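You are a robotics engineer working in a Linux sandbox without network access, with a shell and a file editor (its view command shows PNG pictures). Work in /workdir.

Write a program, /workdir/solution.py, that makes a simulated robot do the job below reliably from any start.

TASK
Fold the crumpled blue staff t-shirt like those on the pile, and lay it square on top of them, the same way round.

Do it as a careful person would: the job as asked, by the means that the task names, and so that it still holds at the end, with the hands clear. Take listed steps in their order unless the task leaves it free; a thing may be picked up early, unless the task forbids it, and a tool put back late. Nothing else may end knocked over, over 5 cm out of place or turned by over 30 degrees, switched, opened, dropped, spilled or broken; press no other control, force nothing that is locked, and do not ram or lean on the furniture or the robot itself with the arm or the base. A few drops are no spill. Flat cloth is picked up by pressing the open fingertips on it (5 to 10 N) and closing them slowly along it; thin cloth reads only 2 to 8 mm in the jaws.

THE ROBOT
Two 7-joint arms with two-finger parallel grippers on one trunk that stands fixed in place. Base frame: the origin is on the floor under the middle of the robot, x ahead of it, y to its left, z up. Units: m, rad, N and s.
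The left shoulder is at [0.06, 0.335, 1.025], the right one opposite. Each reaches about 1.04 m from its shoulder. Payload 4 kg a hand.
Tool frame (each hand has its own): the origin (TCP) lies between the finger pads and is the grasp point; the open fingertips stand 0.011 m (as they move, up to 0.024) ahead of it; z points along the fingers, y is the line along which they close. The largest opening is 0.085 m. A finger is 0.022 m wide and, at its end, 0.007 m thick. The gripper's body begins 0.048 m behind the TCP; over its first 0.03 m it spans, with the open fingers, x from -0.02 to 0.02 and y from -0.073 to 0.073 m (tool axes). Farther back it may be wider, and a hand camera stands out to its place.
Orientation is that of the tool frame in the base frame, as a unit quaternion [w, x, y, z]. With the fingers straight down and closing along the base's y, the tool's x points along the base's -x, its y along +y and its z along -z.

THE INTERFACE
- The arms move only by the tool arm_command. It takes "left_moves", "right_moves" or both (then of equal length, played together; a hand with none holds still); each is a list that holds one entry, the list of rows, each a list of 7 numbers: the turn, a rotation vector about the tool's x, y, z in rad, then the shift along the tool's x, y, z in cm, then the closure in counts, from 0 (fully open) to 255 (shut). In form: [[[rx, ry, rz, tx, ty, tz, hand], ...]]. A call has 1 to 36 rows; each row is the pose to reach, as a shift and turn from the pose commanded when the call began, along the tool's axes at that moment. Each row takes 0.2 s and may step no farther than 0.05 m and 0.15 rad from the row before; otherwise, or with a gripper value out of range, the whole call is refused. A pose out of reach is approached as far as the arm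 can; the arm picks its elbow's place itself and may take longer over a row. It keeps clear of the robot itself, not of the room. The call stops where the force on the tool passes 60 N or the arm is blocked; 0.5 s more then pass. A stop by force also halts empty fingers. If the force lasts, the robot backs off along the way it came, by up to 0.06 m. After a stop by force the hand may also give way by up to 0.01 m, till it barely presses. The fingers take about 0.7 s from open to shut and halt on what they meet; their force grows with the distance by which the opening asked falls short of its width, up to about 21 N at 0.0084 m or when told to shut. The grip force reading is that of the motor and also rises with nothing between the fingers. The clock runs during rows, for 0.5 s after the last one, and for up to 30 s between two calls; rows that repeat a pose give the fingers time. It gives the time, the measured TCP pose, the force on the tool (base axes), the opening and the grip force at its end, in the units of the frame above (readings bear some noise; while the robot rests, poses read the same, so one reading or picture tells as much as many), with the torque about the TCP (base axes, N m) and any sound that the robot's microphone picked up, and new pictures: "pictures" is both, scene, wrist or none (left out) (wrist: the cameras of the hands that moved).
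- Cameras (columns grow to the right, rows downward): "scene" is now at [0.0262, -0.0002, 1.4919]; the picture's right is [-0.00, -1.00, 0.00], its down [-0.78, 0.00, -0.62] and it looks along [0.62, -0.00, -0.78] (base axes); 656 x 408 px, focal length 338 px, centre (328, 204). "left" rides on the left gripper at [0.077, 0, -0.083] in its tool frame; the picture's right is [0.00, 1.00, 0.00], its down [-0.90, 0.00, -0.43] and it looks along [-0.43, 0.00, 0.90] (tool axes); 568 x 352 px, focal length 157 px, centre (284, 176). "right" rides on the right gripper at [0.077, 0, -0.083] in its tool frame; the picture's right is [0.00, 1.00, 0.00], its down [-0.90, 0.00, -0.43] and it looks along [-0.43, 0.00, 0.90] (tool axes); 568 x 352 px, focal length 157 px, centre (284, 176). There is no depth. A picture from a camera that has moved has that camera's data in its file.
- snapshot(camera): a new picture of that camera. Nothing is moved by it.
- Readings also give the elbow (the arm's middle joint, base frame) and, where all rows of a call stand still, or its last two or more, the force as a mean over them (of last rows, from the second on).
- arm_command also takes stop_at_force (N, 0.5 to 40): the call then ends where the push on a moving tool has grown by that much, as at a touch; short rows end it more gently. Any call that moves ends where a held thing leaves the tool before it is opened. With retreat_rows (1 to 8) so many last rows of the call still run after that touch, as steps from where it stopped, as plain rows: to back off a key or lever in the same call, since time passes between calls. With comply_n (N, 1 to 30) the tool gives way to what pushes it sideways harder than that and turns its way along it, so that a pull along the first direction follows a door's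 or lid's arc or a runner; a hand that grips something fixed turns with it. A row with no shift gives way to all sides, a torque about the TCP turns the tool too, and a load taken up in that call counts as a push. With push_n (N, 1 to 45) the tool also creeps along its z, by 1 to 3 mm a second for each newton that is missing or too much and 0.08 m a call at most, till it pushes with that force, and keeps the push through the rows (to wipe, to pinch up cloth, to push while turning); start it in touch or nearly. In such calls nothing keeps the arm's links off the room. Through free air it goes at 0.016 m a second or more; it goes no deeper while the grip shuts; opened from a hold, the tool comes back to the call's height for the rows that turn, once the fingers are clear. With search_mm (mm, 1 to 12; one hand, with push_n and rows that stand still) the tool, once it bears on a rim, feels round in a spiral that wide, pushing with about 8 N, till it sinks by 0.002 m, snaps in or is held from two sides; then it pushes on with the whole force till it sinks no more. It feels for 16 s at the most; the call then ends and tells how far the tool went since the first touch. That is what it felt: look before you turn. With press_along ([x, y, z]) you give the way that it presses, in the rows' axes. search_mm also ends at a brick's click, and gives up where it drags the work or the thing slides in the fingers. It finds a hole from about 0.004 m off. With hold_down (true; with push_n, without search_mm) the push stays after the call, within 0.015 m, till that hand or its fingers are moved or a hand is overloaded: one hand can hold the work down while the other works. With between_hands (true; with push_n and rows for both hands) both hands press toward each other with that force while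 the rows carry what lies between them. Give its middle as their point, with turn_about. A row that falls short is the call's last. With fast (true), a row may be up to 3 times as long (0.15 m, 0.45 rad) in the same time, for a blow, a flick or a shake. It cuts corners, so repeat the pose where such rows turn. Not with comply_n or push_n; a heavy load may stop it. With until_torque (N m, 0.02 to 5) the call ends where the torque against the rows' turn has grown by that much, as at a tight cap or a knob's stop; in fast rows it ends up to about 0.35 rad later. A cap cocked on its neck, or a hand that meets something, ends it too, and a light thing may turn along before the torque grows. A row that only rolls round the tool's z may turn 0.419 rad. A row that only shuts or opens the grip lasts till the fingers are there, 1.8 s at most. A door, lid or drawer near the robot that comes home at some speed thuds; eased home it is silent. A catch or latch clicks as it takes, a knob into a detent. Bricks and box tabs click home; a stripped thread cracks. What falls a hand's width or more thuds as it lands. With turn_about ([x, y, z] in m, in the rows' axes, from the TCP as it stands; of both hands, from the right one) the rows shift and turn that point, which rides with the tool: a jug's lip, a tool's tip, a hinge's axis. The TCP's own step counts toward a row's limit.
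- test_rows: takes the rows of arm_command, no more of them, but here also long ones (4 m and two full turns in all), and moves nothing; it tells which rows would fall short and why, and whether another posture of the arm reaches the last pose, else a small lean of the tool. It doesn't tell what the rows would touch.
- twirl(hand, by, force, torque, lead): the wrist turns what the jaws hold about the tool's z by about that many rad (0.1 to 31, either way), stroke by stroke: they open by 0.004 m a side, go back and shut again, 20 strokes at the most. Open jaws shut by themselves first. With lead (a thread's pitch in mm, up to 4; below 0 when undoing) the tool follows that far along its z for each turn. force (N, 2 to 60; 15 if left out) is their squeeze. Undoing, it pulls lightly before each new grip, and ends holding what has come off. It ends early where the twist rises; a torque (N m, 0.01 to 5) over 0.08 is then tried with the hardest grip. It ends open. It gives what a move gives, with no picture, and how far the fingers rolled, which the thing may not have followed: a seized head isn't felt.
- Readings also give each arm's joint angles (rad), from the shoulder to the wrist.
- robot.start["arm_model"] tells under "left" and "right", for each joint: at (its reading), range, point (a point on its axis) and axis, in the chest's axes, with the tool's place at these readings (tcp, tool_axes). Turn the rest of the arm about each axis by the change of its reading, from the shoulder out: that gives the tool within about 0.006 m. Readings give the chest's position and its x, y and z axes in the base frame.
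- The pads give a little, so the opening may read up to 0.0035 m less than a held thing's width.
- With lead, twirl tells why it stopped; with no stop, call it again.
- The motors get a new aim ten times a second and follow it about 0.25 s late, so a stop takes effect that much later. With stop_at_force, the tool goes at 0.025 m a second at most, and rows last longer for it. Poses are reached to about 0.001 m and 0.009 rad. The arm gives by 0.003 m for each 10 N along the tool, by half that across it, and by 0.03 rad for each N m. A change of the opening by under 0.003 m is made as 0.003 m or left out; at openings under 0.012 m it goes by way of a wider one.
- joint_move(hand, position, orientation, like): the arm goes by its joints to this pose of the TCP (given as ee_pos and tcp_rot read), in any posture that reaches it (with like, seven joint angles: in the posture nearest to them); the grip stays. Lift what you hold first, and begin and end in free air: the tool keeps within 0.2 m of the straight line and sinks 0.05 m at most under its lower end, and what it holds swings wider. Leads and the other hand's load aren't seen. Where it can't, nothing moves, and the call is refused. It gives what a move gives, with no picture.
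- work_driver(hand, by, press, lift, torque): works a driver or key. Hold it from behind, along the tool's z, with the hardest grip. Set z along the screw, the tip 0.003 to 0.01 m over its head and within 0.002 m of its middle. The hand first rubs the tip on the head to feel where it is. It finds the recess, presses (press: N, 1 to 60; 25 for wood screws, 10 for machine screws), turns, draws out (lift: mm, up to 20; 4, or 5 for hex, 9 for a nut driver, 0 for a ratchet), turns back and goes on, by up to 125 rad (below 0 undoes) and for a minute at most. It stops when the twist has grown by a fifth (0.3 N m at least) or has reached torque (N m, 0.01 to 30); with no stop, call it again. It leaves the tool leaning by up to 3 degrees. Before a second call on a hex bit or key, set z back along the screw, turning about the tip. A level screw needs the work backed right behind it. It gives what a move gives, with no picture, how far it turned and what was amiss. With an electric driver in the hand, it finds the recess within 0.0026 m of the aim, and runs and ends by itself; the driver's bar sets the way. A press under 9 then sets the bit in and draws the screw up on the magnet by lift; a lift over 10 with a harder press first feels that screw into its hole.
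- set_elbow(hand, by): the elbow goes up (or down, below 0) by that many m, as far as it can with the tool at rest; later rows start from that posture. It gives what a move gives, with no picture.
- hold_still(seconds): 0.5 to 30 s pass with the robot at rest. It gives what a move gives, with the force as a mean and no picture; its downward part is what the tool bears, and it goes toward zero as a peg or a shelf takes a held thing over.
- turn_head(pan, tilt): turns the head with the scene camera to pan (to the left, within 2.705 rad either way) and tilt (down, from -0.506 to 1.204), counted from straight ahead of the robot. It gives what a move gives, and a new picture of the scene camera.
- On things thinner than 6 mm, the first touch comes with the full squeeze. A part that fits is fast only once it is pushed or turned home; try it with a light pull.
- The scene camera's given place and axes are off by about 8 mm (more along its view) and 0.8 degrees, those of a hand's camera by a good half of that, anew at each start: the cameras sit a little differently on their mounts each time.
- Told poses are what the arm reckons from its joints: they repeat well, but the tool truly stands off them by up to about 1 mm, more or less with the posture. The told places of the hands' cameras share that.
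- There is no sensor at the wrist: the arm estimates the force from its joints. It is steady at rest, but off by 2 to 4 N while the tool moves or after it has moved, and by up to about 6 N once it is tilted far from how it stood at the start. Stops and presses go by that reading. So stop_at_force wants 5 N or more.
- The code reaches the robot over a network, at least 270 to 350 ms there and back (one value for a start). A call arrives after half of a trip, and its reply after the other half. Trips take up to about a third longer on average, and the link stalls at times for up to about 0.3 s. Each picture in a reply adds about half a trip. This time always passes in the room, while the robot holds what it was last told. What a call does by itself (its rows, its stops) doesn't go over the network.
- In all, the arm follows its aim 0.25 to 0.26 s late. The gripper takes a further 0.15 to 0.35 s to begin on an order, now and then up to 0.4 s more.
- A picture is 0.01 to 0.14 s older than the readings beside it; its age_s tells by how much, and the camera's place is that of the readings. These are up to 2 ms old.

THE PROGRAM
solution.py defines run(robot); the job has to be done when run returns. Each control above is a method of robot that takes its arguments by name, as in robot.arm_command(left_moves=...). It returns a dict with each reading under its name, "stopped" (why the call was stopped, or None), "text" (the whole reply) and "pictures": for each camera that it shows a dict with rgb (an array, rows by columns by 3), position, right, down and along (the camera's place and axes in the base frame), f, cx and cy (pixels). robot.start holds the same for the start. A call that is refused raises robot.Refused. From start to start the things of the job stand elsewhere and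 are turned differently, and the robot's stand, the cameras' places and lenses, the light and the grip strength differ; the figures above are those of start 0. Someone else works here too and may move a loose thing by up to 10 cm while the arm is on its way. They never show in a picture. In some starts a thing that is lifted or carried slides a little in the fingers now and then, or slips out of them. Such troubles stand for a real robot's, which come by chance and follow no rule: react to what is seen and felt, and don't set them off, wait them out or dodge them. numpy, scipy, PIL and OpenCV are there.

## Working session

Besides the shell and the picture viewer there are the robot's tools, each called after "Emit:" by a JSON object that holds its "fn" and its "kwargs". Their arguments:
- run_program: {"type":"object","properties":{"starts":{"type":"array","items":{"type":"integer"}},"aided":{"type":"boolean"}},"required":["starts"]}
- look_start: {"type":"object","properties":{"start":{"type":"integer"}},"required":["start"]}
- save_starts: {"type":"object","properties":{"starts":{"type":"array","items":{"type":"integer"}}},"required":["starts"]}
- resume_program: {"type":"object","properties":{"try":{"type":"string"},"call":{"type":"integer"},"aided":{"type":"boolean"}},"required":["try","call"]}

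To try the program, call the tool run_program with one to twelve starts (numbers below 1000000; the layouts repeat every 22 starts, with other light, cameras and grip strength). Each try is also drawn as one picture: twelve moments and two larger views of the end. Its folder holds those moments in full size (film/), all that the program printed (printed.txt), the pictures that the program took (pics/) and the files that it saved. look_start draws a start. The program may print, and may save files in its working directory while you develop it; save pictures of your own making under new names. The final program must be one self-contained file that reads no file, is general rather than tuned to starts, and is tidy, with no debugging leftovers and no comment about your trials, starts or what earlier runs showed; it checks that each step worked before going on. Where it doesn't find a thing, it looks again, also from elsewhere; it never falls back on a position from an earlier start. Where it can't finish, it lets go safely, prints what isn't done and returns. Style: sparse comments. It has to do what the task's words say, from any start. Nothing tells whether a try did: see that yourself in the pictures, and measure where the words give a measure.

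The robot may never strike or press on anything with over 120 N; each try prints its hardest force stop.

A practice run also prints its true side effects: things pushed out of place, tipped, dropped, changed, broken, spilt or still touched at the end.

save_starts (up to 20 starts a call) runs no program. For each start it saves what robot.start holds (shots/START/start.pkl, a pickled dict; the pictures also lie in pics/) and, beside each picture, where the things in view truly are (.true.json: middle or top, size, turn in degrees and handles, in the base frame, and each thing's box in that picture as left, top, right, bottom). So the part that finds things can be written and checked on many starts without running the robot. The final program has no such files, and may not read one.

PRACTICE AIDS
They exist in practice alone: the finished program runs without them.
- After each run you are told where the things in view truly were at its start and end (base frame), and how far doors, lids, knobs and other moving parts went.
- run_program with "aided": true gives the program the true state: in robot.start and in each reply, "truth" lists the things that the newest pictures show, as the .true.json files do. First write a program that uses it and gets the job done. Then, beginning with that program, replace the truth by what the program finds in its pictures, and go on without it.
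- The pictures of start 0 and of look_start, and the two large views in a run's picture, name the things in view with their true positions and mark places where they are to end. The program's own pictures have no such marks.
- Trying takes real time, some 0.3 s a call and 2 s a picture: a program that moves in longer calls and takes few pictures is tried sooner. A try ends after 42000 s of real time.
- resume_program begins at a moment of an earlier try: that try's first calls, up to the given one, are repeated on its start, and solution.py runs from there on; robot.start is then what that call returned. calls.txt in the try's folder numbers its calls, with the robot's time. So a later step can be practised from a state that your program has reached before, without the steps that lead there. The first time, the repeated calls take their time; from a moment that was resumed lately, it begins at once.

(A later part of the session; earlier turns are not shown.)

```bash
cd /workdir/src; cat p0_head.py; sed -n 1,420p p4_job.py
```

```text
"""Spreads the crumpled t-shirt, folds it like those on the pile and lays it on top of them.

Every fold is a tuck: two hands pinch the fold line, lift till the flap hangs and lay the shirt back over it, so
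the print stays up. The side folds are made on the pile, which is slid into both hands' reach and back for that.
"""
import itertools

import cv2
import numpy as np
from scipy import ndimage as ndi
from scipy.optimize import least_squares
from scipy.spatial import cKDTree
from scipy.spatial.transform import Rotation as Rot

PI = np.pi


def unit(v):
    v = np.asarray(v, float)
    return v / (np.linalg.norm(v) + 1e-12)


def heading(angle):
    return np.array([np.cos(angle), np.sin(angle)])


def bearing(v):
    return np.arctan2(v[1], v[0])


def wrapped(angle):
    return (angle + PI) % (2 * PI) - PI


def rotvec(v):
    return Rot.from_rotvec(v).as_matrix()


def turn_between(a, b):
    return Rot.from_matrix(a.T @ b).as_rotvec()


# ---------------------------------------------------------------- seeing the workplace

PANS = (-0.05, -0.4, 0.3)


class Mishap(Exception):
    """A step went wrong, so that the shirt has to be spread anew."""


class Slip(Mishap):
    """The cloth left the fingers, or a carry was stopped."""


class Moved(Exception):
    """Something no longer lies where it was seen."""


class Watcher(Rig):
    """Knows the table and the pile, and looks at the shirt."""

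    def look(self, first=None):
        """Takes the hands out of sight, after the given legs, and reads a new picture."""
        for _ in range(3):
            first = first or {h: [dict(z=max(self.at[h][2], self.table + 0.14))] for h in HANDS}
            if not self.move({h: first[h] + [self.parking(h)] for h in HANDS}, "scene"):
                for h in filter(self.drifted, HANDS):
                    self.unwind(h)
                return self.see(self.picture("scene"))
            first = None
        raise Mishap("the arms are held up")

    def see(self, picture):
        self.view = View("scene", picture, self.mounts["scene"])
        self.top = self.view.top(self.table + 0.005)
        self.cloth, self.white, self.bare = segment(self.top)

    def search(self, find, what):
        """What find gives for the present picture, else for pictures with the head turned."""
        found = find()
        for pan in PANS[1:] + PANS[:1] if found is None else ():
            self.see(self.robot.turn_head(pan=pan, tilt=0.9)["pictures"]["scene"])
            found = find()
            if found is not None:
                break
        if found is None:
            raise Mishap(what + " is not to be seen")
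        return found

    def differs(self, picture):
        """Whether a picture, in which the arms may hide things, shows cloth where the clear one has none."""
        cloth = segment(View("scene", picture, self.mounts["scene"]).top(self.table + 0.005))[0]
        return area(grown(cloth & WORKPLACE & self.bare & ~grown(self.cloth, 0.01), -0.003)) > 0.001

    def survey(self):
        """Matches the cameras to each other and finds the table and the pile."""
        for h in HANDS:
            self.unwind(h)
        for aside in (0, 0.08, -0.08, 0):
            before, views = self.robot.turn_head(pan=PANS[0], tilt=0.9)["pictures"]["scene"], []
            for yaw in (0, PI):
                self.move({h: [dict(xy=(x, y + aside), z=1.04, yaw=SIDE[h] * yaw, grip=0)]
                           for h, (x, y) in zip(HANDS, ((0.64, 0.16), (0.66, -0.42)))}, "wrist")
                views += [View(h, self.picture(h)) for h in HANDS]
            self.move({h: [dict(self.parking(h), yaw=SIDE[h] * PI / 2)] for h in HANDS}, "scene")
            views.append(View("scene", self.picture("scene")))
            found = adjust(views, common_height(views[-1], views[1]))
            if found:
                spots, self.mounts = found
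                self.table = np.percentile(spots[:, 2], 10) - 0.003
                self.see(views[-1].picture)
                if not self.differs(before):
                    break
        else:
            raise Mishap("the cameras show no shirts at rest")
        self.feel_table()
        self.see(views[-1].picture)
        self.find_edges(View("left", views[0].picture, self.mounts["left"]))
        self.print_z = self.table + 0.035
        self.find_pile()
        on_print = (abs(self.pile.local(spots[:, :2]) + [PILE_PRINT_DROP, 0]) < [0.05, 0.1]).all(1)
        if on_print.sum() >= 4:
            self.print_z = np.median(spots[on_print, 2])
        self.pile_top = self.table + 0.039

    def feel_table(self):
        room = np.minimum(ndi.distance_transform_edt(self.bare & WORKPLACE) * CELL, 0.06)
        spot = MAP.reshape(-1, 2)[np.argmax(room - 0.1 * np.linalg.norm(MAP - (0.68, 0.35), axis=2))]
        self.move({"left": [dict(xy=spot, z=self.table + 0.12, grip=SHUT), dict(z=self.table + 0.035, pace=0.03)]})
        if self.move({"left": [dict(z=self.table - 0.03, pace=0.005)]}, stop_at_force=6):
            self.table = self.measured("left")[0][2] - 0.007

    def find_edges(self, above):
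        """The table's near and left edges. Its near face, which the head sees, is hidden from above."""
        table = largest(grown(grown(self.bare | self.cloth, 0.01), -0.01))
        cloth, _, bare = segment(above.top(self.table))
        middle = table & (abs(MAP[..., 0] - 0.78) < 0.15)
        self.left_edge = np.median(np.where(middle, MAP[..., 1], -1).max(1)[middle.any(1)])
        middle = largest(table & grown(grown(bare | cloth, 0.01), -0.01)) & (abs(MAP[..., 1] - 0.15) < 0.25)
        self.near_edge = np.median(np.where(middle, MAP[..., 0], 2).min(0)[middle.any(0)])

    @staticmethod
    def marks(view, z):
        top = view.top(z)
        cloth, white, _ = segment(top)
        return prints(top, white & WORKPLACE) or prints(top, segment(top, 0.03)[1] & WORKPLACE), cloth

    def find_pile(self):
        def find():
            marks, cloth = self.marks(self.view, self.print_z)
            piles = [m.shifted([PILE_PRINT_DROP, 0]) for m in marks]
            beside = [sample(cloth, p.at(rim(box(FOLDED + 0.1))[0])).mean() for p in piles]
            return piles[np.argmin(beside)] if piles and min(beside) < 0.35 else None
        self.pile = self.search(find, "the pile")

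    def check_pile(self):
        """Finds the pile anew if it no longer fills its place; the shirt may hide its print."""
        if sample(self.cloth, self.pile.at(rim(box(FOLDED - 0.04))[0])).mean() < 0.95:
            self.find_pile()

    def pile_cover(self):
        """What the pile hides in the top view."""
        foot, eye = self.pile.at(box(FOLDED + 0.02)), self.view.position
        top = eye[:2] + (foot - eye[:2]) * (eye[2] - self.table) / (eye[2] - self.pile_top)
        return filled(cv2.convexHull(np.vstack([foot, top]).astype(np.float32))[:, 0])

    def shirt(self):
        def find():
            mask = largest(self.cloth & WORKPLACE & ~self.pile_cover())
            return mask if area(mask) > 0.01 else None
        return self.search(find, "the shirt")

    def mark(self, z, near):
        """The shirt's print and the cloth's mask, seen from straight above, where the folds' height does not skew them."""
        h, spot = HANDS[int(near[1] < 0)], np.array(near)
        for aside in ((0.07, 0), (-0.07, 0.08), (0, -0.16), (0, 0)):
            self.move({h: [dict(xy=spot - (0.056, 0), z=z + 0.28, yaw=SIDE[h] * PI, lean=(0.2, 0), grip=0), {}]}, "wrist")
            self.above = [View(h, self.picture(h), self.mounts[h])]
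            marks, cloth = self.marks(self.above[0], z)
            mark = min(marks, key=lambda m: np.linalg.norm(m.origin - near), default=None)
            if mark is None or np.linalg.norm(mark.origin - near) > 0.16:
                spot = spot + aside
            elif np.linalg.norm(mark.origin - spot) > 0.05:
                spot = mark.origin
            else:
                return mark.shifted([0, 0.004]), cloth
        raise Mishap("the shirt's print is not to be seen")

    def heights(self, mark, base, along, across):
        """Spots in a band of the shirt and their heights, from the picture above the print and three more round it."""
        h = self.above[0].name
        middle = self.at[h][:2] + 0.03 * mark.axes[0]
        for aside in ((0.02, 0.075), (0.085, -0.02), (-0.035, -0.06))[len(self.above) - 1:]:
            self.move({h: [dict(xy=middle + aside), {}]}, "wrist")
            self.above.append(View(h, self.picture(h), self.mounts[h]))
        spots = mark.at(np.moveaxis(np.mgrid[along[0]:along[1]:0.002, across[0]:across[1]:0.002], 0, -1))
        return spots, relief(self.above, spots, base + np.arange(0, 0.07, 0.002)) - base

    def check_smooth(self, mark, base, across, limit):
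        """Limits the height of a band that ends short of the cross fold's bulge."""
        height = np.percentile(self.heights(mark, base, (-0.09, 0.17), across)[1], 98)
        if height > limit:
            raise Mishap(f"the shirt has wrinkles, {height:.3f} m high")

    def on_table(self, spot):
        clear = (abs(self.pile.local(spot)) > FOLDED / 2 + 0.048).any()
        return clear and spot[0] > self.near_edge + 0.022 and spot[1] < self.left_edge - 0.022


# ---------------------------------------------------------------- handling cloth

# Pinches: closure to begin with, push (N) and rows to close in. Only slow fingers take a second layer along.
LIGHT, FIRM, DEEP = (130, 6, 2), (105, 8, 2), (80, 10, 8)
HELD, ONE_LAYER, TWO_LAYERS, TWO_TAUT = 0.001, 0.0022, 0.0059, 0.0052
DUCK = 0.65


class Handler(Watcher):
    """Pinches, lifts and lays cloth. A line is a pose whose x runs from the right hand to the left one."""

    def grab(self, spots, yaws, z, pinch, doubled=None):
        """Pinches the cloth at height z; the hand named as doubled has to get two layers."""
        opening, push, rows = pinch
        ducks = [h for h, (x, y) in spots.items() if any(p[0] - x > 0.15 and abs(p[1] - y) < 0.22 for p in spots.values())]
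        leans = {h: level_lean(h, np.r_[spots[h], z + 0.01], yaws[h], DUCK * (h in ducks)) for h in spots}
        if any(lean is None for lean in leans.values()):
            raise Mishap("the cloth is out of reach")
        self.move({h: [dict(xy=spots[h], z=z + 0.1, yaw=yaws[h], lean=leans[h], grip=opening)] for h in spots}, "scene")
        if self.differs(self.picture("scene")):
            raise Moved
        if any(np.linalg.norm(self.measured(h)[0][:2] - spots[h]) > 0.02 for h in spots):
            raise Mishap("the cloth is out of reach")
        hands = list(spots)
        for again in range(4 if doubled else 3):
            self.move({h: [dict(z=z + 0.009 + 0.008 * np.linalg.norm(leans[h]), pace=0.03)] for h in hands})
            self.press(hands, SHUT, push + again, rows)
            hands = [h for h in hands if self.gap(h) < (TWO_LAYERS if h == doubled else ONE_LAYER)]
            if not hands:
                return
            if doubled in hands:
                self.press([doubled], opening, 6)
            inward = {h: 0.007 * (h == doubled) * unit(sum(spots.values()) - 2 * spots[h]) for h in hands}
            self.move({h: [dict(by=(0, 0, 0.004), grip=opening),
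                           dict(z=z + 0.04, grip=opening - 20 * (again + 1) * (h != doubled)),
                           dict(by=(*inward[h], 0))] for h in hands})
        raise Mishap("the cloth could not be pinched")

    def press(self, hands, closure, push, rows=2):
        """Slides the fingertips along the cloth: closing gathers a pleat, and opening spreads it again."""
        for n in (rows, max(rows // 2, 2), 2):
            down = unit(sum(-self.aim[h][1][2] for h in hands))
            if not self.move({h: [dict(grip=closure, rows=n)] for h in hands}, push_n=push, press_along=down.tolist()):
                return
            for h in hands:
                self.at[h][4] = self.closure(h)

    def holds(self, h):
        return self.at[h][4] == SHUT and self.gap(h) > HELD

    def carry(self, ways):
        why = self.move(ways)
        if why or not all(map(self.holds, ways)):
            raise Slip(why or "the shirt slipped from the fingers")

    def check_doubled(self, h):
        if self.gap(h) < TWO_TAUT:
            raise Slip("the lower layer slipped from the fingers")

    def line(self):
        """The line between the hands, and half their spacing."""
        left, right = (self.at[h][:2] for h in HANDS)
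        return Pose((left + right) / 2, bearing(left - right)), np.linalg.norm(left - right) / 2

    def lift(self, goal, y, z, leans=()):
        """Raises the cloth and turns it, till the hands are at the goal line's y."""
        (now, half), z0 = self.line(), self.at["left"][2] + 0.025
        turn, end = wrapped(goal.angle - now.angle), goal.at([0, y])
        ways = {h: [dict(by=(0, 0, 0.025))] for h in HANDS}
        for h in HANDS:
            lean = self.at[h][5:]
            for f in (1 / 3, 2 / 3, 1):
                line = Pose(now.origin + f * (end - now.origin), now.angle + f * turn)
                ways[h].append(dict(xy=line.at([SIDE[h] * (half + 0.005 * f), 0]), z=z0 + f * (z - z0),
                                    yaw=self.at[h][3] + f * turn, lean=lean + f * (np.array(dict(leans).get(h, 0)) - lean)))
        self.carry(ways)

    def stretch(self, most):
        along = np.r_[self.line()[0].axes[0], 0]
        self.move({h: [dict(by=SIDE[h] * most * along, pace=0.005)] for h in HANDS}, stop_at_force=5)
        if not all(map(self.holds, HANDS)):
            raise Slip("the shirt slipped from the fingers")

    def lay(self, goal, path, leans=()):
        """Draws the hanging cloth through points (y, z) of the goal line, lets go and looks."""
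        half = self.line()[1] - 0.002
        ways = {h: [dict(xy=goal.at([SIDE[h] * half, y]), z=z) for y, z in path] for h in HANDS}
        self.carry({h: way[:-2] + [dict(way[-2], lean=dict(leans).get(h, (0, 0)))] for h, way in ways.items()})
        self.carry({h: [dict(way[-1], pace=0.03)] for h, way in ways.items()})
        onward = np.sign(path[-1][0] - path[-2][0])
        self.look({h: [dict(grip=130), dict(by=np.r_[[0.01 * SIDE[h], 0.025 * onward] @ goal.axes, 0.012]),
                       dict(by=(-0.025, 0, 0.045) if h in dict(leans) else (0, 0, 0.08))] for h in HANDS})

    def free_span(self):
        """The stretch of table left of the pile."""
        return self.pile.at(box(FOLDED))[:, 1].max(), self.left_edge

    def drag_out(self, h):
        """Lays what one hand holds out in a row across the table."""
        right, left = self.free_span()
        start, end = (right + 0.18, left - 0.1) if h == "left" else (min(left - 0.14, 0.3), right + 0.16)
        x = self.near_edge + 0.17
        self.move({h: [dict(by=(0, 0, 0.03)), dict(xy=(x, start), z=self.table + 0.74, yaw=SIDE[h] * PI, lean=(0, 0)),
                       dict(xy=(x, end), z=self.table + 0.05)]})
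        self.move({h: [dict(grip=60), dict(by=(0, 0.03 * SIDE[h], 0.02)), dict(by=(0, 0, 0.1))]})

    def slide_pile(self, goal):
        """Pushes the pile sideways to a pose by its lower edge, with the open fingertips."""
        way = np.sign(self.pile.local(goal.origin)[1])
        toward, lean = way * goal.axes[1], 0.3 if way < 0 else 0.05
        touch, end = (p.at([0, -way * (FOLDED[1] / 2 + 0.012 - 0.025 * lean)]) for p in (self.pile, goal))
        self.move({"right": [dict(xy=touch - 0.045 * toward, z=self.pile_top + 0.08, yaw=goal.angle - PI / 2, grip=0,
                                  lean=lean * toward)]}, "scene")
        if self.differs(self.picture("scene")):
            raise Moved
        self.move({"right": [dict(z=self.table + 0.025, pace=0.025)]})
        if not self.move({"right": [dict(z=self.table - 0.001, pace=0.01)]}):
            self.move({"right": [dict(xy=touch - 0.012 * toward, pace=0.015), dict(xy=touch + 0.018 * toward, pace=0.004),
                                 dict(xy=end, pace=0.02)]})
        self.look({"left": [{}, {}], "right": [dict(by=np.r_[-0.025 * toward, 0.005]), dict(z=self.pile_top + 0.1)]})


# ---------------------------------------------------------------- the job

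# Holds on the shirt's left side: x, y and merit.
SHOULDER_HOLDS = ((-0.12, 0.25, 0.25), (-0.105, 0.228, 0.18), (-0.092, 0.208, 0.1), (-0.08, 0.175, 0), (-0.135, 0.21, -0.3))
HEM_HOLDS = ((0.017 - LENGTH, 0.21, 0.5), (0.017 - LENGTH, 0.19, 0.3), (0.12 - LENGTH, 0.205, 0))
FIRST_RUN = 0.555
CROSS_FOLD = 0.335
CROSS_REACH = (0.218, 0.195)
RIGHT_FOLD, LEFT_FOLD = 0.131, 0.144
FROM_FOLD, FROM_HEM, FROM_COLLAR = 0.032, 0.047, 0.082
GATHER = 0.026
OVERSHOOT = 0.038
BOTH_REACH, PILE_ANGLE = -0.19, -0.05
ATTEMPTS = 6


class Job(Handler):

    def __init__(self, robot):
        super().__init__(robot)
        self.home, self.tried, self.swept = None, [], False

    def insist(self, step):
        """Runs a step, and again after a new look if something was moved meanwhile."""
        for _ in range(4):
            try:
                return step()
            except Moved:
                self.look()
        raise Mishap("things keep moving")

    def try_grab(self, spots, yaws, z, pinch):
        """Whether a grab worked; spots where it did not are not tried again."""
        try:
            self.grab(spots, yaws, z, pinch)
        except Mishap:
            self.tried += [(spot,) for h, spot in spots.items() if not self.holds(h)]
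            return False
        return True

    def spread(self):
        """Lifts and lays the shirt till it lies flat, print up, across the table; gives its pose."""
        self.tried = []
        for lifts in range(14):
            try:
                pose = self.insist(lambda: self.spread_once(may_stay=lifts > 0))
            except Slip:
                pose = self.recover()
            if pose:
                return pose
        raise Mishap("the shirt would not lie flat")

    def spread_once(self, may_stay):
        self.check_pile()
        mask = self.shirt()
        pose = fit_shirt(mask)
        flat = may_stay and self.lying_flat(pose, mask)
        if flat and self.cross_spots(flat):
            return None if self.sweep_flap(flat, mask) else flat
        side = self.side_spots(pose, mask) if area(mask) > 0.2 else None
        spots, yaws = side or self.corner_spots(mask)
        if not self.try_grab(spots, yaws, self.table, FIRM if side else LIGHT) or len(spots) == 1:
            return self.recover()
        y, z, half = np.mean(self.free_span()), self.table, self.line()[1]
        run, height, slant = FIRST_RUN, 0.68, 0
        if side:
            left, right = pose.local([spots[h] for h in HANDS])
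            y += 0.03 * np.sign(right[0] - left[0])
            run, height = 0.232 + abs(left[1] + right[1]) / 2, 0.41 + abs(left[1] + right[1]) / 2
            slant = (abs(right[1]) - abs(left[1])) / abs(right[0] - left[0])
        goal = Pose((self.near_edge + run, y), PI / 2 + slant)
        self.lift(goal, run + 0.09, z + height)
        self.stretch(0.05 if side else max(0.385 - half, 0.02))
        ends = {h: goal.at([SIDE[h] * self.line()[1], 0]) for h in HANDS}
        beyond = max(0, *(p[0] - farthest(h, p[1], z + 0.04) for h, p in ends.items()))
        goal, run = goal.shifted([0, beyond]), run - beyond
        self.tried, self.swept = [tuple(ends.values())], False
        self.lay(goal, [(run + 0.07, z + 0.38), (0.25, z + 0.17), (0.03, z + 0.06), (0, z + (0.025 if side else 0.04))])

    def sweep_flap(self, pose, mask):
        """Brushes the far edge open if it lies turned over, as it would be caught in the cross fold."""
        far = -np.sign(pose.angle)
        width = 0.001 * sample(mask, pose.at([(CROSS_FOLD - LENGTH, far * d) for d in np.arange(0, 0.26, 0.001)])).sum()
        if self.swept or width > HALF_BODY - 0.025:
            return False
        self.swept, z = True, self.table + 0.012
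        downs = dict(zip(HANDS, (-0.32, -0.57)[::int(-far)]))
        start, end = far * (2 * width - HALF_BODY - 0.03), far * (HALF_BODY + 0.015)
        self.move({h: [dict(xy=pose.at([d, start]), z=z + 0.06, yaw=SIDE[h] * PI, grip=0, lean=(0.6, 0)),
                       dict(z=z, pace=0.02), dict(xy=pose.at([d, end]), pace=0.015)] for h, d in downs.items()})
        self.look({h: [dict(by=(0.01, 0, 0.03)), dict(by=(-0.05, 0, 0.07))] for h in HANDS})
        return True

    def lying_flat(self, pose, mask):
        """The pose as collar, near seam and print have it, if the shirt lies open, print up and across the table."""
        edge, model = Edge(mask), rim(SHIRT)
        x, y = model[0].T
        collar, seam = (x > -0.1) & (abs(y) < 0.17), (abs(x + 0.45) < 0.15) & (y * pose.angle > 0)
        pose = edge.snap(part(model, collar | seam), Pose(edge.snap(part(model, collar), pose).origin, pose.angle))
        body = filled(pose.at(box((0.48, 0.37)) - [0.335, 0]))
        letters = pose.local(MAP[self.white & filled(pose.at(box((0.13, 0.22)) - [PRINT_DROP, 0]))])
        fits = all(edge.matches(part(model, p), pose, 0.016).mean() > 0.75 for p in (collar, seam))
        lies_open = area(mask) > 0.28 and mask[body].mean() > 0.985 and len(letters) > 480 and letters[:, 1].std() > 0.045
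        if not fits or not lies_open or abs(np.cos(pose.angle)) > 0.35:
            return None
        return pose.shifted(0.6 * (letters.mean(0) + [PRINT_DROP, 0]))

    def side_spots(self, pose, mask):
        """A shoulder and the hem's corner on the same side of a shirt that lies roughly open, with their yaws."""
        edge, model, choices, inner = Edge(mask), rim(SHIRT), [], grown(mask, -0.016)
        if edge.matches(model, pose, 0.016).mean() < 0.35:
            return None

        def spot(local):
            within = 0.2 if abs(local[1]) < 0.18 else HALF_SPAN
            near = part(model, (np.linalg.norm(model[0] - local, axis=1) < 0.17) & (abs(model[0][:, 1]) <= within))
            there = edge.snap(near, pose)
            p = nearest_in(inner, there.at(local))
            good = edge.matches(near, there).mean() > 0.55 and abs(wrapped(there.angle - pose.angle)) < 0.5
            return p if good and np.linalg.norm(p - there.at(local)) < 0.04 and self.on_table(p) else None

        for s in (1, -1):
            uppers, lowers = ([(spot((x, s * y)), merit) for x, y, merit in holds] for holds in (SHOULDER_HOLDS, HEM_HOLDS))
            for (a, p), (b, q) in itertools.product(uppers, lowers):
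                if a is not None and b is not None and np.linalg.norm(a - b) > 0.38:
                    choices.append((a, b, p + q - (a + b)[0]))
        return self.best_hold(choices)
```

```bash
cd /workdir/src; sed -n 420,700p p4_job.py
```

```text
    def free_corners(self, mask):
        """The corners on the table where no pinch has failed, the best first."""
        failed = [t[0] for t in self.tried if len(t) == 1]
        return sorted((c for c in corners(self.top, mask) if self.on_table(c[0])
                       and all(np.linalg.norm(c[0] - p) > 0.03 for p in failed)), key=lambda c: -c[1])

    def corner_spots(self, mask):
        """Two corners with most of the cloth to one side of them, else one, with their yaws."""
        found, cloth, choices = self.free_corners(mask), MAP[mask][::7], []
        for (a, p), (b, q) in itertools.combinations(found, 2):
            apart = np.linalg.norm(a - b)
            share = (Pose(a, bearing(b - a)).local(cloth)[:, 1] > 0).mean()
            repeat = any(len(t) == 2 and cKDTree(t).query([a, b])[0].max() < 0.1 for t in self.tried)
            if apart > 0.22:
                flaws = 3 * min(share, 1 - share) + 2 * (a + b)[0] + 6 * max(0.32 - apart, 0) + 3 * repeat
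                choices.append((a, b, p + q - flaws))
        return self.best_hold(choices) or self.single_hold([p for p, _ in found] + list(filter(self.on_table, cloth[::20])))

    def single_hold(self, spots):
        """The first of the spots that a hand can take, with its yaw."""
        for p in spots:
            h = HANDS[int(p[1] < 0.05)]
            yaw = self.pinch_yaw(h, p, SIDE[h] * PI / 2)
            if yaw is not None:
                return {h: p}, {h: yaw}
        raise Mishap("no part of the shirt is within reach")

    def can_pinch(self, h, spot, yaw):
        return level_lean(h, np.r_[spot, self.table + 0.01], yaw) is not None

    def pinch_yaw(self, h, spot, best):
        """The yaw nearest to the best one with which a hand can pinch at a spot."""
        yaws = [best + SIDE[h] * off for off in sorted(np.arange(0, 3.2, 0.2), key=lambda off: np.sin(off) + 0.03 * off)]
        return next((yaw for yaw in yaws if -0.3 < SIDE[h] * yaw < 5.2 and self.can_pinch(h, spot, yaw)), None)

    def best_hold(self, choices):
        """The best of the pairs (spot, spot, merit) that the hands can take without crossing."""
        for a, b, _ in sorted(choices, key=lambda c: -c[2]):
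            for spots in (dict(zip(HANDS, pair)) for pair in sorted([(a, b), (b, a)], key=lambda pair: -pair[0][1])):
                angle = bearing(spots["left"] - spots["right"])
                yaws = {h: self.pinch_yaw(h, spots[h], angle - PI * (h == "right")) for h in HANDS}
                if angle > 0 and None not in yaws.values():
                    return spots, yaws
        return None

    def cross_spots(self, pose):
        """Where the hands take the cross fold: the left one on the far side, short of the edge that was held."""
        line = Pose(pose.at([CROSS_FOLD - LENGTH, 0]), pose.angle - np.sign(pose.angle) * PI / 2)
        near = np.clip(line.origin[0] - self.near_edge - 0.03, CROSS_REACH[0] - 0.015, CROSS_REACH[0])
        yaws = {h: line.angle + SIDE[h] * PI for h in HANDS}
        for far in CROSS_REACH[1] - np.array([0, 0.01, 0.02]):
            spots = {"left": line.at([far, 0]), "right": line.at([-near, 0])}
            on_cloth = sample(self.cloth, line.at([(far + 0.008, 0)])).item() > 0.5
            if on_cloth and all(self.on_table(p) and self.can_pinch(h, p, yaws[h]) for h, p in spots.items()):
                return spots, yaws
        return None

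    def fold_across(self, pose):
        """Tucks the hem's half under the collar's half; the near sleeve, hanging off the table, draws its side flat."""
        self.grab(*self.cross_spots(pose), self.table, FIRM)
        way, z = np.sign(pose.angle), self.table
        goal = Pose((self.near_edge - 0.012 + self.line()[1], 0.035 if way > 0 else 0.38), 0)
        self.lift(goal, way * 0.45, z + 0.385, {"left": (0, -0.3), "right": (0, 0.4)} if way > 0 else {})
        self.stretch(0.006)
        self.lay(goal, [(way * y, z + h) for y, h in ((0.45, 0.37), (0.33, 0.295), (0.05, 0.048), (0, 0.021))])
        self.expected = goal.at([0, way * 0.12])

    def fetch_pile(self):
        for _ in range(3):
            self.find_pile()
            home = self.home or Pose(self.pile.origin, self.pile.angle + np.clip(PILE_ANGLE - self.pile.angle, -0.1, 0.1))
            there = abs(self.pile.origin[1] - BOTH_REACH) < 0.02
            if not there:
                self.slide_pile(Pose((self.pile.origin[0], BOTH_REACH), home.angle))
            self.home = home
            if there:
                return
        raise Mishap("the pile would not slide")

    def side_holds(self):
        """How far above the print the hands take a side: by the cross fold, and short of the hem's end."""
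        hem = LENGTH - PRINT_DROP - 2 * self.fold_drop
        return FROM_FOLD - self.fold_drop, min(hem - FROM_HEM, PRINT_DROP - FROM_COLLAR)

    def take_side(self, mark, across, z, far_hand):
        """Pinches both layers of the cross-folded shirt on a line along it."""
        near_hand = HANDS[far_hand == "left"]
        spots = {h: mark.at([x, across]) for h, x in zip((near_hand, far_hand), self.side_holds())}
        self.grab(spots, {h: SIDE[h] * ((SIDE[h] * (mark.angle + PI)) % (2 * PI)) for h in HANDS}, z, DEEP, far_hand)

    def measure_fold(self):
        """The print of the cross-folded shirt; notes how far below it the fold lies."""
        mark, cloth = self.mark(self.table + 0.01, self.expected)
        self.fold_drop = np.median(depths(cloth, Pose(mark.origin, mark.angle + PI), np.linspace(-0.1, 0.1, 9)))
        if abs(PRINT_DROP + self.fold_drop - FOLDED[0]) > 0.025:
            raise Mishap("the cross fold is out of place")
        return mark

    def turn_collar_away(self):
        """Lifts the shirt by its left side, which smooths the right one, and lays it as the pile lies."""
        mark = self.measure_fold()
        if mark.angle < 0:
            return
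        self.check_smooth(mark, self.table, (0, 0.15), 0.029)
        self.take_side(mark, RIGHT_FOLD, self.table, "left")
        goal, z = Pose((self.near_edge + 0.065 + self.line()[1], 0.33), 0), self.table
        self.lift(goal, -0.47, z + 0.55, {"right": (0.3, 0.3)})
        self.check_doubled("left")
        self.lay(goal, [(-0.47, z + 0.52), (-0.055, z + 0.06), (0, z + 0.02)], {"right": (0.3, 0)})
        self.expected = goal.at([-0.02, -0.11])

    def over_pile(self, across):
        """The line above the pile on which the hands end, for a shirt that is to lie in its middle."""
        along = np.mean(self.side_holds()) - (PRINT_DROP - self.fold_drop) / 2
        return Pose(self.pile.at([along, across]), self.pile.angle + PI)

    def lay_on_pile(self):
        """Lifts the shirt by its right fold line and lays it on the pile, with the right side under it."""
        self.check_pile()
        mark = self.measure_fold()
        self.check_smooth(mark, self.table, (-0.15, -0.04), 0.031)
        self.take_side(mark, -RIGHT_FOLD, self.table, "right")
        goal, z = self.over_pile(GATHER - RIGHT_FOLD - OVERSHOOT), self.pile_top
        self.lift(goal, -0.48, z + 0.48, {"left": (DUCK, -0.3)})
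        self.check_doubled("right")
        self.lay(goal, [(-0.47, z + 0.45), (-0.055, z + 0.06), (0, z + 0.022)], {"left": (DUCK, -0.3)})
        self.expected = self.pile.at([-PILE_PRINT_DROP, -OVERSHOOT])

    def fold_left_side(self):
        """Tucks the left side under, and draws the shirt to the pile's middle in doing so."""
        mark, z = self.mark(self.pile_top + 0.015, self.expected)[0], self.pile_top
        across = min(LEFT_FOLD, FOLDED[1] / 2 - 0.027 - self.pile.local(mark.origin)[1])
        self.take_side(mark, across, z, "right")
        goal = self.over_pile(across - GATHER)
        self.lift(goal, 0.215, z + 0.245, {"left": (DUCK, -0.4)})
        self.lay(goal, [(0.215, z + 0.23), (0.165, z + 0.16), (0.05, z + 0.06), (0, z + 0.026)], {"left": (DUCK, 0)})

    def mark_on_pile(self):
        return self.mark(self.pile_top + 0.025, self.pile.at([-PILE_PRINT_DROP, 0]))

    def pat(self, mark, limit):
        """Presses the folded shirt down where it is higher than the limit; tells whether it was anywhere."""
        z, pats = self.pile_top, 0
        spots, heights = self.heights(mark, z, (-0.11, 0.17), (-0.115, 0.115))
        heights = ndi.gaussian_filter(heights, 3)
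        while pats < 9 and heights.max() > limit:
            spot, pats = spots.reshape(-1, 2)[heights.argmax()], pats + 1
            self.move({"right": [dict(xy=spot, z=z + 0.07, grip=160, lean=(0, 0)), dict(z=z + 0.038)]})
            self.move({"right": [dict(z=z + 0.01, pace=0.005)]}, stop_at_force=7)
            self.move({"right": [dict(z=z + 0.07)]})
            heights[np.linalg.norm(spots - spot, axis=2) < 0.04] = 0
        return pats > 0

    def neaten(self):
        """Pats the folded shirt flat, checks its top, collar and edges, and notes where the pile lies under its print."""
        mark, cloth = self.mark_on_pile()
        for limit in (0.027, 0.034):
            if self.pat(mark, limit):
                mark, cloth = self.mark_on_pile()
        self.check_smooth(mark, self.pile_top, (-0.11, 0.11), 0.039)
        neck = np.median(self.heights(mark, self.pile_top - 0.02, (0.15, 0.2), (-0.04, 0.04))[1], axis=1)
        if neck[5:9].mean() - neck[17:21].mean() > 0.0135:
            raise Mishap("the collar is rolled under")
        if max(raggedness(cloth, Pose(mark.at([0.03, 0]), mark.angle + turn)) for turn in (PI / 2, PI, -PI / 2)) > 0.018:
            raise Mishap("a part of the shirt sticks out")
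        self.under = Pose(mark.local(self.pile.origin), self.pile.angle - mark.angle)

    def inspect(self):
        """Checks from above that the shirt lies square on the pile, which is followed by the shirt's print."""
        mark, cloth = self.mark_on_pile()
        self.pile = Pose(mark.at(self.under.origin), mark.angle + self.under.angle)
        off = self.under.origin - [(PRINT_DROP - self.fold_drop) / 2, 0]
        beyond = cloth & filled(self.pile.at(box(FOLDED + 0.12))) & ~filled(self.pile.at(box(FOLDED + 0.05)))
        if abs(off).max() > 0.024 or abs(self.under.angle) > 0.11 or area(beyond) > 0.0003:
            raise Mishap("the shirt does not lie square on the pile")

    def return_pile(self, find):
        for _ in range(4):
            find()
            if self.home is None or abs(self.pile.local(self.home.origin)[1]) < 0.02:
                return
            self.slide_pile(self.home)
            self.pile = self.home
        raise Mishap("the pile would not slide back")

    def recover(self):
        """Puts down what is still held, clear of the pile."""
        keep = next((h for h in HANDS if self.holds(h)), None)
        self.move({h: [dict(grip=60), dict(z=max(self.at[h][2], self.pile_top + 0.1)), self.parking(h)]
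                   for h in HANDS if h != keep})
        if keep:
            self.drag_out(keep)
        self.look()

    def uncover_pile(self):
        """Draws the shirt off the pile and out of the way of the hand that slides it."""
        self.tried = []
        for x, y in itertools.product((0.13, 0, -0.12), (0.09, -0.09)):
            mask = largest(self.cloth & WORKPLACE & ~grown(self.pile_cover(), 0.01))
            beside = area(mask) > 0.01
            if beside and not (mask & grown(self.pile_cover(), 0.05)).any():
                return
            loose = [p for p, _ in self.free_corners(mask)] if beside else []
            self.try_grab(*self.single_hold(loose or [self.pile.at([x, y])]), self.table if loose else self.pile_top, FIRM)
            self.recover()
        raise Mishap("the shirt would not come off the pile")

    def start_over(self):
        self.recover()
        if self.home:
            self.insist(self.uncover_pile)
            self.insist(lambda: self.return_pile(self.find_pile))

    def fold(self):
        self.insist(lambda: self.fold_across(self.spread()))
        for step in (self.fetch_pile, self.turn_collar_away, self.lay_on_pile, self.fold_left_side, self.neaten):
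            self.insist(step)
        self.insist(lambda: self.return_pile(self.inspect))
        self.look()

    def give_up(self):
        """Lets go of the shirt and puts the pile back as well as may be."""
        self.recover()
        self.insist(lambda: self.return_pile(self.check_pile))


def run(robot):
    job, trouble = Job(robot), (Mishap, robot.Refused, ValueError)
    try:
        job.survey()
    except trouble as why:
        print("Not done: the shirt is untouched, as", why)
        return
    for attempt in range(ATTEMPTS):
        try:
            job.start_over() if attempt else job.look()
            job.fold()
            print("Done: the shirt lies folded on the pile.")
            return
        except trouble as why:
            print(f"Attempt {attempt + 1} failed:", why)
    print("Not done: the shirt does not lie neatly folded on the pile.")
    try:
        job.give_up()
    except trouble as why:
        print("Nor is the pile surely back in its place:", why)
```

```bash
cd /workdir/src; cat p3_rig.py; cat dev_tail.py
```

```text
# ---------------------------------------------------------------- arms

HANDS = ("left", "right")
SIDE = {"left": 1, "right": -1}
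SHOULDER = {h: np.array([0.06, 0.335 * s, 1.025]) for h, s in SIDE.items()}
UPPER_ARM, FOREARM, HAND_LENGTH = 0.421, 0.314, 0.31
TIP = 0.016
REACH = 1.03
SHUT = 255
PARK = {"left": (0.48, 0.62), "right": (0.42, -0.68)}
PARKED_JOINTS = np.array([-1.0, 0.5, -0.5, 1.2, 0.25, 1.5, 3.65])


def frame(yaw, lean):
    """Fingers down and rolled by yaw, then leaning by a vector (rad) that tells where they point."""
    return rotvec([lean[1], -lean[0], 0]) @ rotvec([0, 0, yaw]) @ np.diag([-1.0, 1.0, -1.0])


def strain(hand, p, leans):
    """By how much the arm's span and its wrist's bend fall short of p, for each lean."""
    a = np.linalg.norm(leans, axis=1)
    along = np.c_[leans * np.sinc(a / PI)[:, None], -np.cos(a)]
    wrist = p - SHOULDER[hand] - (HAND_LENGTH + TIP) * along
    span, flat = np.linalg.norm(wrist, axis=1), np.linalg.norm(wrist[:, :2], axis=1)
    elbow = np.arccos(np.clip((span ** 2 + FOREARM ** 2 - UPPER_ARM ** 2) / (2 * span * FOREARM), -1, 1))
    rise = np.arctan2(wrist[:, 2], flat) - elbow
    forearm = np.c_[wrist[:, :2] * (np.cos(rise) / flat)[:, None], np.sin(rise)]
    bend = np.arccos(np.clip((forearm * along).sum(1), -1, 1))
    return np.maximum(span - 0.715, 0) + 0.1 * np.maximum(bend - 1.75, 0)


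def reaching_lean(hand, p, lean):
    """The given lean, plus the least lean away from the shoulder with which the arm reaches p."""
    leans = lean + np.outer(np.arange(0, 2.4, 0.004), unit((p - SHOULDER[hand])[:2]))
    return leans[np.argmin(strain(hand, p, leans))]


def farthest(hand, y, z):
    """The largest x that a hand reaches at this y and z."""
    return SHOULDER[hand][0] + np.sqrt(REACH ** 2 - ((SHOULDER[hand][1:] - (y, z)) ** 2).sum())


def level_lean(hand, p, yaw, ahead=0):
    """A lean that reaches p with both fingertips level and the camera clear of the table, or None."""
    leans = np.outer(sorted(np.arange(-0.85, 0.45, 0.02), key=lambda a: abs(a - ahead * np.cos(yaw))), heading(yaw))
    fits = strain(hand, p, leans) == 0
    return leans[np.argmax(fits)] if fits.any() else None


class Rig:
    """Moves the points between the fingertips through states [x, y, z, yaw, closure, lean x, lean y]."""

    def __init__(self, robot):
        self.robot, self.read = robot, dict(robot.start)
        self.aim, self.at = {}, {}
        for h in HANDS:
            p, R = self.aim[h] = self.measured(h)
            lean = np.arccos(np.clip(-R[2, 2], -1, 1)) * unit(R[:2, 2])
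            yaw = -bearing((frame(0, lean).T @ R)[:2, 0])
            yaw = SIDE[h] * ((SIDE[h] * yaw + 0.6) % (2 * PI) - 0.6)
            self.at[h] = np.array([*p, yaw, self.closure(h), *lean])

    def measured(self, h):
        R = Rot.from_quat(np.roll(self.read[h + "_tcp_rot"], -1)).as_matrix()
        return self.read[h + "_ee_pos"] + TIP * R[:, 2], R

    def gap(self, h):
        return self.read[h + "_finger_gap"]

    def closure(self, h):
        return SHUT if self.gap(h) < 0.015 else max(SHUT * (1 - self.gap(h) / 0.085), 0)

    def picture(self, camera):
        return self.read["pictures"].get(camera) or self.robot.snapshot(camera=camera)["pictures"][camera]

    @staticmethod
    def turn_of(h, state):
        return frame(state[3], reaching_lean(h, state[:3], state[5:]))

    def plan(self, ways):
        """States, one a row, through the legs of both hands in step."""
        at, paths, u = dict(self.at), {h: [] for h in ways}, np.linspace(0, 1, 41)
        for k in range(max(map(len, ways.values()))):
            legs = {h: way[k] if k < len(way) else {} for h, way in ways.items()}
            pace, cost, to = min(leg.get("pace", 0.046) for leg in legs.values()), np.full(40, 1e-6), {}
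            for h, leg in legs.items():
                s = to[h] = at[h].copy()
                s[:2], s[2], s[3] = leg.get("xy", s[:2]), leg.get("z", s[2]), leg.get("yaw", s[3])
                s[4], s[5:] = leg.get("grip", s[4]), leg.get("lean", s[5:])
                s[:3] += leg.get("by", 0)
                turns = Rot.from_matrix([self.turn_of(h, state) for state in at[h] + np.outer(u, s - at[h])])
                cost = np.maximum(cost, (turns[:-1].inv() * turns[1:]).magnitude() / 0.125)
                cost = np.maximum(cost, np.linalg.norm((s - at[h])[:3]) / 40 / pace)
            total = np.r_[0, np.cumsum(cost)]
            n = max(int(np.ceil(total[-1] - 1e-3)), *(leg.get("rows", 1) for leg in legs.values()))
            for h in ways:
                paths[h] += [at[h] + f * (to[h] - at[h]) for f in np.interp(np.arange(1, n + 1) / n, total / total[-1], u)]
            at = to
        return {h: np.array(path) for h, path in paths.items()}

    def rows(self, paths):
        """The paths as rows from the commanded poses, with steps that are too long split."""
        table = []
        for h, path in paths.items():
            p0, R0 = self.aim[h]
            rows = [np.r_[np.zeros(6), self.at[h][4]]]
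            for s in path:
                R = self.turn_of(h, s)
                turn, shift = turn_between(R0, R), R0.T @ (s[:3] - p0 - TIP * (R[:, 2] - R0[:, 2]))
                turn = min((turn, turn - 2 * PI * unit(turn)), key=lambda t: np.linalg.norm(t - rows[-1][:3]))
                rows.append(np.r_[turn, 100 * shift, s[4]])
            table.append(rows)
        table, steps = np.swapaxes(table, 0, 1), []
        for a, b in zip(table, table[1:]):
            turn = (Rot.from_rotvec(a[:, :3]).inv() * Rot.from_rotvec(b[:, :3])).magnitude().max()
            n = int(max(turn / 0.145, np.linalg.norm((b - a)[:, 3:6], axis=1).max() / 4.9)) + 1
            steps += [a + (b - a) * (i + 1) / n for i in range(n)]
        return {h + "_moves": [[[*map(float, r[i, :6]), int(round(r[i, 6]))] for r in steps]] for i, h in enumerate(paths)}

    def move(self, ways, pictures="none", **options):
        """Runs each hand's legs (dicts of xy, z, by, yaw, grip, lean, rows, pace); gives why it stopped, or None."""
        paths = self.plan(ways)
        for _ in range(8):
            left = len(next(iter(paths.values())))
            size = -(-left // -(-left // 30))
            parts = {h: path[:size] for h, path in paths.items()}
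            rows = {key: [moves[0][:36]] for key, moves in self.rows(parts).items()}
            reply = self.robot.arm_command(**rows, pictures=pictures if size == left else "none", **options)
            self.read = {**self.read, "pictures": {}, **reply}
            misses = np.max([np.linalg.norm(parts[h][:, :3] - self.measured(h)[0], axis=1) for h in parts], axis=0)
            pushed = "push_n" in options
            done = size if pushed or (misses[-1] < 0.025 and not reply["stopped"]) else size - np.argmin(misses[::-1])
            for h in parts:
                self.follow(h, parts[h][done - 1], reply["stopped"], pushed)
            if reply["stopped"] or done == left:
                return reply["stopped"]
            paths = {h: path[done:] for h, path in paths.items()}
        return "the arms fall short"

    def follow(self, h, state, stopped, pushed):
        """Keeps the pose that the next rows count from in step with the arm."""
        p, R = self.measured(h)
        off = np.linalg.norm(p - state[:3])
        state = self.at[h] = np.r_[p if stopped or pushed or off > 0.025 else state[:3], state[3:]]
        meant = self.turn_of(h, state)
        astray = stopped or np.linalg.norm(turn_between(meant, R)) > (0.025 if pushed else 0.012)
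        self.aim[h] = p if off > 0.002 else state[:3].copy(), R if astray else meant

    def parking(self, h):
        """The leg that takes a hand out of the head's sight."""
        return dict(xy=PARK[h], z=1.05, yaw=SIDE[h] * max(SIDE[h] * self.at[h][3], PI / 2), lean=(0, 0))

    def drifted(self, h):
        """Whether a parked arm has left its usual posture, as the elbow does little by little over many rows."""
        return abs(self.read[h + "_joint angles"] - PARKED_JOINTS)[:6].max() > 0.4

    def unwind(self, h):
        """Parks an arm by its joints in the usual posture, if it can get there; else a later look tries again."""
        state = self.plan({h: [self.parking(h)]})[h][-1]
        R, like = self.turn_of(h, state), PARKED_JOINTS - np.r_[np.zeros(6), SIDE[h] * state[3]]
        try:
            reply = self.robot.joint_move(hand=h, position=(state[:3] - TIP * R[:, 2]).tolist(),
                                          orientation=np.roll(Rot.from_matrix(R).as_quat(), 1).tolist(), like=like.tolist())
        except self.robot.Refused:
            return
        self.read = {**self.read, "pictures": {}, **reply}
        self.follow(h, state, reply["stopped"], False)


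# ================= DEV
import time as _time, pickle as _pickle
np.set_printoptions(suppress=True, precision=3, linewidth=220)
_T0 = _time.time()
DEV_PICS = True
def _truth(self, piles=False):
    s = ''
    for t in self.read.get('truth', []):
        if 'staff' in t['name']:
            s += '\n      ' + ' '.join(f'{k}={v}'.replace(' ', '') for k, v in t.items() if k not in ('name', 'box', 'centre'))
        elif piles and 'folded' in t['name']:
            s += f"\n      pile {t['centre']} {t['yaw']}"
    return s
_move = Rig.move
def _logged(self, ways, pictures='none', **o):
    import sys
    name = sys._getframe(1).f_code.co_name
    if name in ('carry', 'press'): name = sys._getframe(2).f_code.co_name
    if DEV_PICS and pictures == 'none' and name in ('stretch', 'lift'): pictures = 'scene'
    why = _move(self, ways, pictures, **o)
    s = f"[{name}] t={self.read['clock']:.1f} real={_time.time() - _T0:.0f} {(why or '')[:90]}"
    for h in ways:
        p = self.measured(h)[0]
        s += f" | {h[0]} {p} e={1000 * np.linalg.norm(p - self.at[h][:3]):.0f}/{1000 * np.linalg.norm(turn_between(self.turn_of(h, self.at[h]), self.measured(h)[1])):.0f} F={np.round(self.read[h + '_force'], 0)} g={1000 * self.gap(h):.1f}"
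    s += ''.join(f" q{h[0]}={np.round(self.read[h + '_joint angles'], 1).tolist()}".replace(', ', ',') for h in ways)
    txt = self.read.get('text', '')
    if 'short' in txt[:400] or 'sound' in txt or 'thud' in txt: s += '\n      TEXT ' + ' '.join(l for l in txt.split('\n') if any(w in l for w in ('short', 'sound', 'thud')))[:300]
    print(s + (_truth(self, True) if name in ('look',) else ''), flush=True)
    return why
Rig.move = _logged
def _wrap(name):
    f = getattr(Job, name)
    def g(self, *a, **k):
        r = f(self, *a, **k)
        show = lambda v: (v.origin, round(np.degrees(v.angle), 1)) if isinstance(v, Pose) else show(v[0]) if isinstance(v, tuple) and isinstance(v[0], Pose) else v
        print('  ==', name, show(r), {'find_pile': lambda: show(self.pile), 'measure_fold': lambda: self.fold_drop, 'inspect': lambda: (show(self.under), show(self.pile)),
              'survey': lambda: (self.table, self.print_z, self.near_edge, self.left_edge)}.get(name, lambda: '')(), flush=True)
        return r
    setattr(Job, name, g)
for _n in ('survey', 'find_pile', 'mark', 'measure_fold', 'lying_flat', 'cross_spots', 'side_spots', 'corner_spots', 'differs', 'spread', 'sweep_flap', 'inspect', 'single_hold'):
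    _wrap(_n)
_look = Watcher.look
def _look2(self, *a):
    _look(self, *a)
    keep = {k: v for k, v in self.__dict__.items() if k in ('mounts', 'table', 'print_z', 'pile_top', 'near_edge', 'left_edge', 'pile', 'home', 'expected', 'fold_drop', 'tried', 'swept', 'at', 'aim')}
    keep = {k: (('pose', v.origin, v.angle) if isinstance(v, Pose) else v) for k, v in keep.items()}
    _pickle.dump(keep, open(f"state_{self.read['clock']:.1f}.pkl", 'wb'))
Watcher.look = _look2
def restore(robot, blob):
    job = Job(robot)
    for k, v in _pickle.loads(blob).items():
        if k in ('at', 'aim'): continue
        setattr(job, k, Pose(*v[1:]) if isinstance(v, tuple) and len(v) == 3 and isinstance(v[0], str) else v)
    return job

_init = Rig.__init__
def _init2(self, robot):
    _init(self, robot)
    class R:
        def __getattr__(r, k): return getattr(robot, k)
        def arm_command(r, **k):
            rep = robot.arm_command(**k)
            txt = ' '.join(l for l in rep.get('text', '').split('\n') if not any(l.startswith(w) for w in ('left_', 'right_', 'clock', 'chest', 'head', 'truth')))
            if not rep['stopped'] and any(w in txt for w in ('short', 'reach', 'clear', 'itself')): print('      SAID', txt[:420], flush=True)
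            self.text = rep.get('text', '')
            return rep
    self.robot = R()
Rig.__init__ = _init2
def closeups(job):
    c = job.pile.origin
    job.move({'right': [dict(xy=PARK['right'], z=1.05, lean=(0, 0))], 'left': [dict(xy=c + [0, 0.4], z=0.95, yaw=0.5 * PI, lean=(0, -0.6), grip=0)]})
    job.move({'left': [dict(z=0.8, lean=(0, -1.3))]}, 'wrist')
_fold = Job.fold
def _fold2(self):
    _fold(self); closeups(self)
Job.fold = _fold2

_fls = Job.take_side
def _fls2(self, mark, across, z, far):
    if z > self.table + 0.02: self.check_smooth(mark, z, (-0.11, 0.14), 1)
    _fls(self, mark, across, z, far)
Job.take_side = _fls2

_heights = Job.heights
def _heights2(self, *a):
    r = _heights(self, *a); print('  == heights', np.percentile(r[1][10:], [5, 25, 50, 75, 90, 98]), flush=True); return r
Job.heights = _heights2
```

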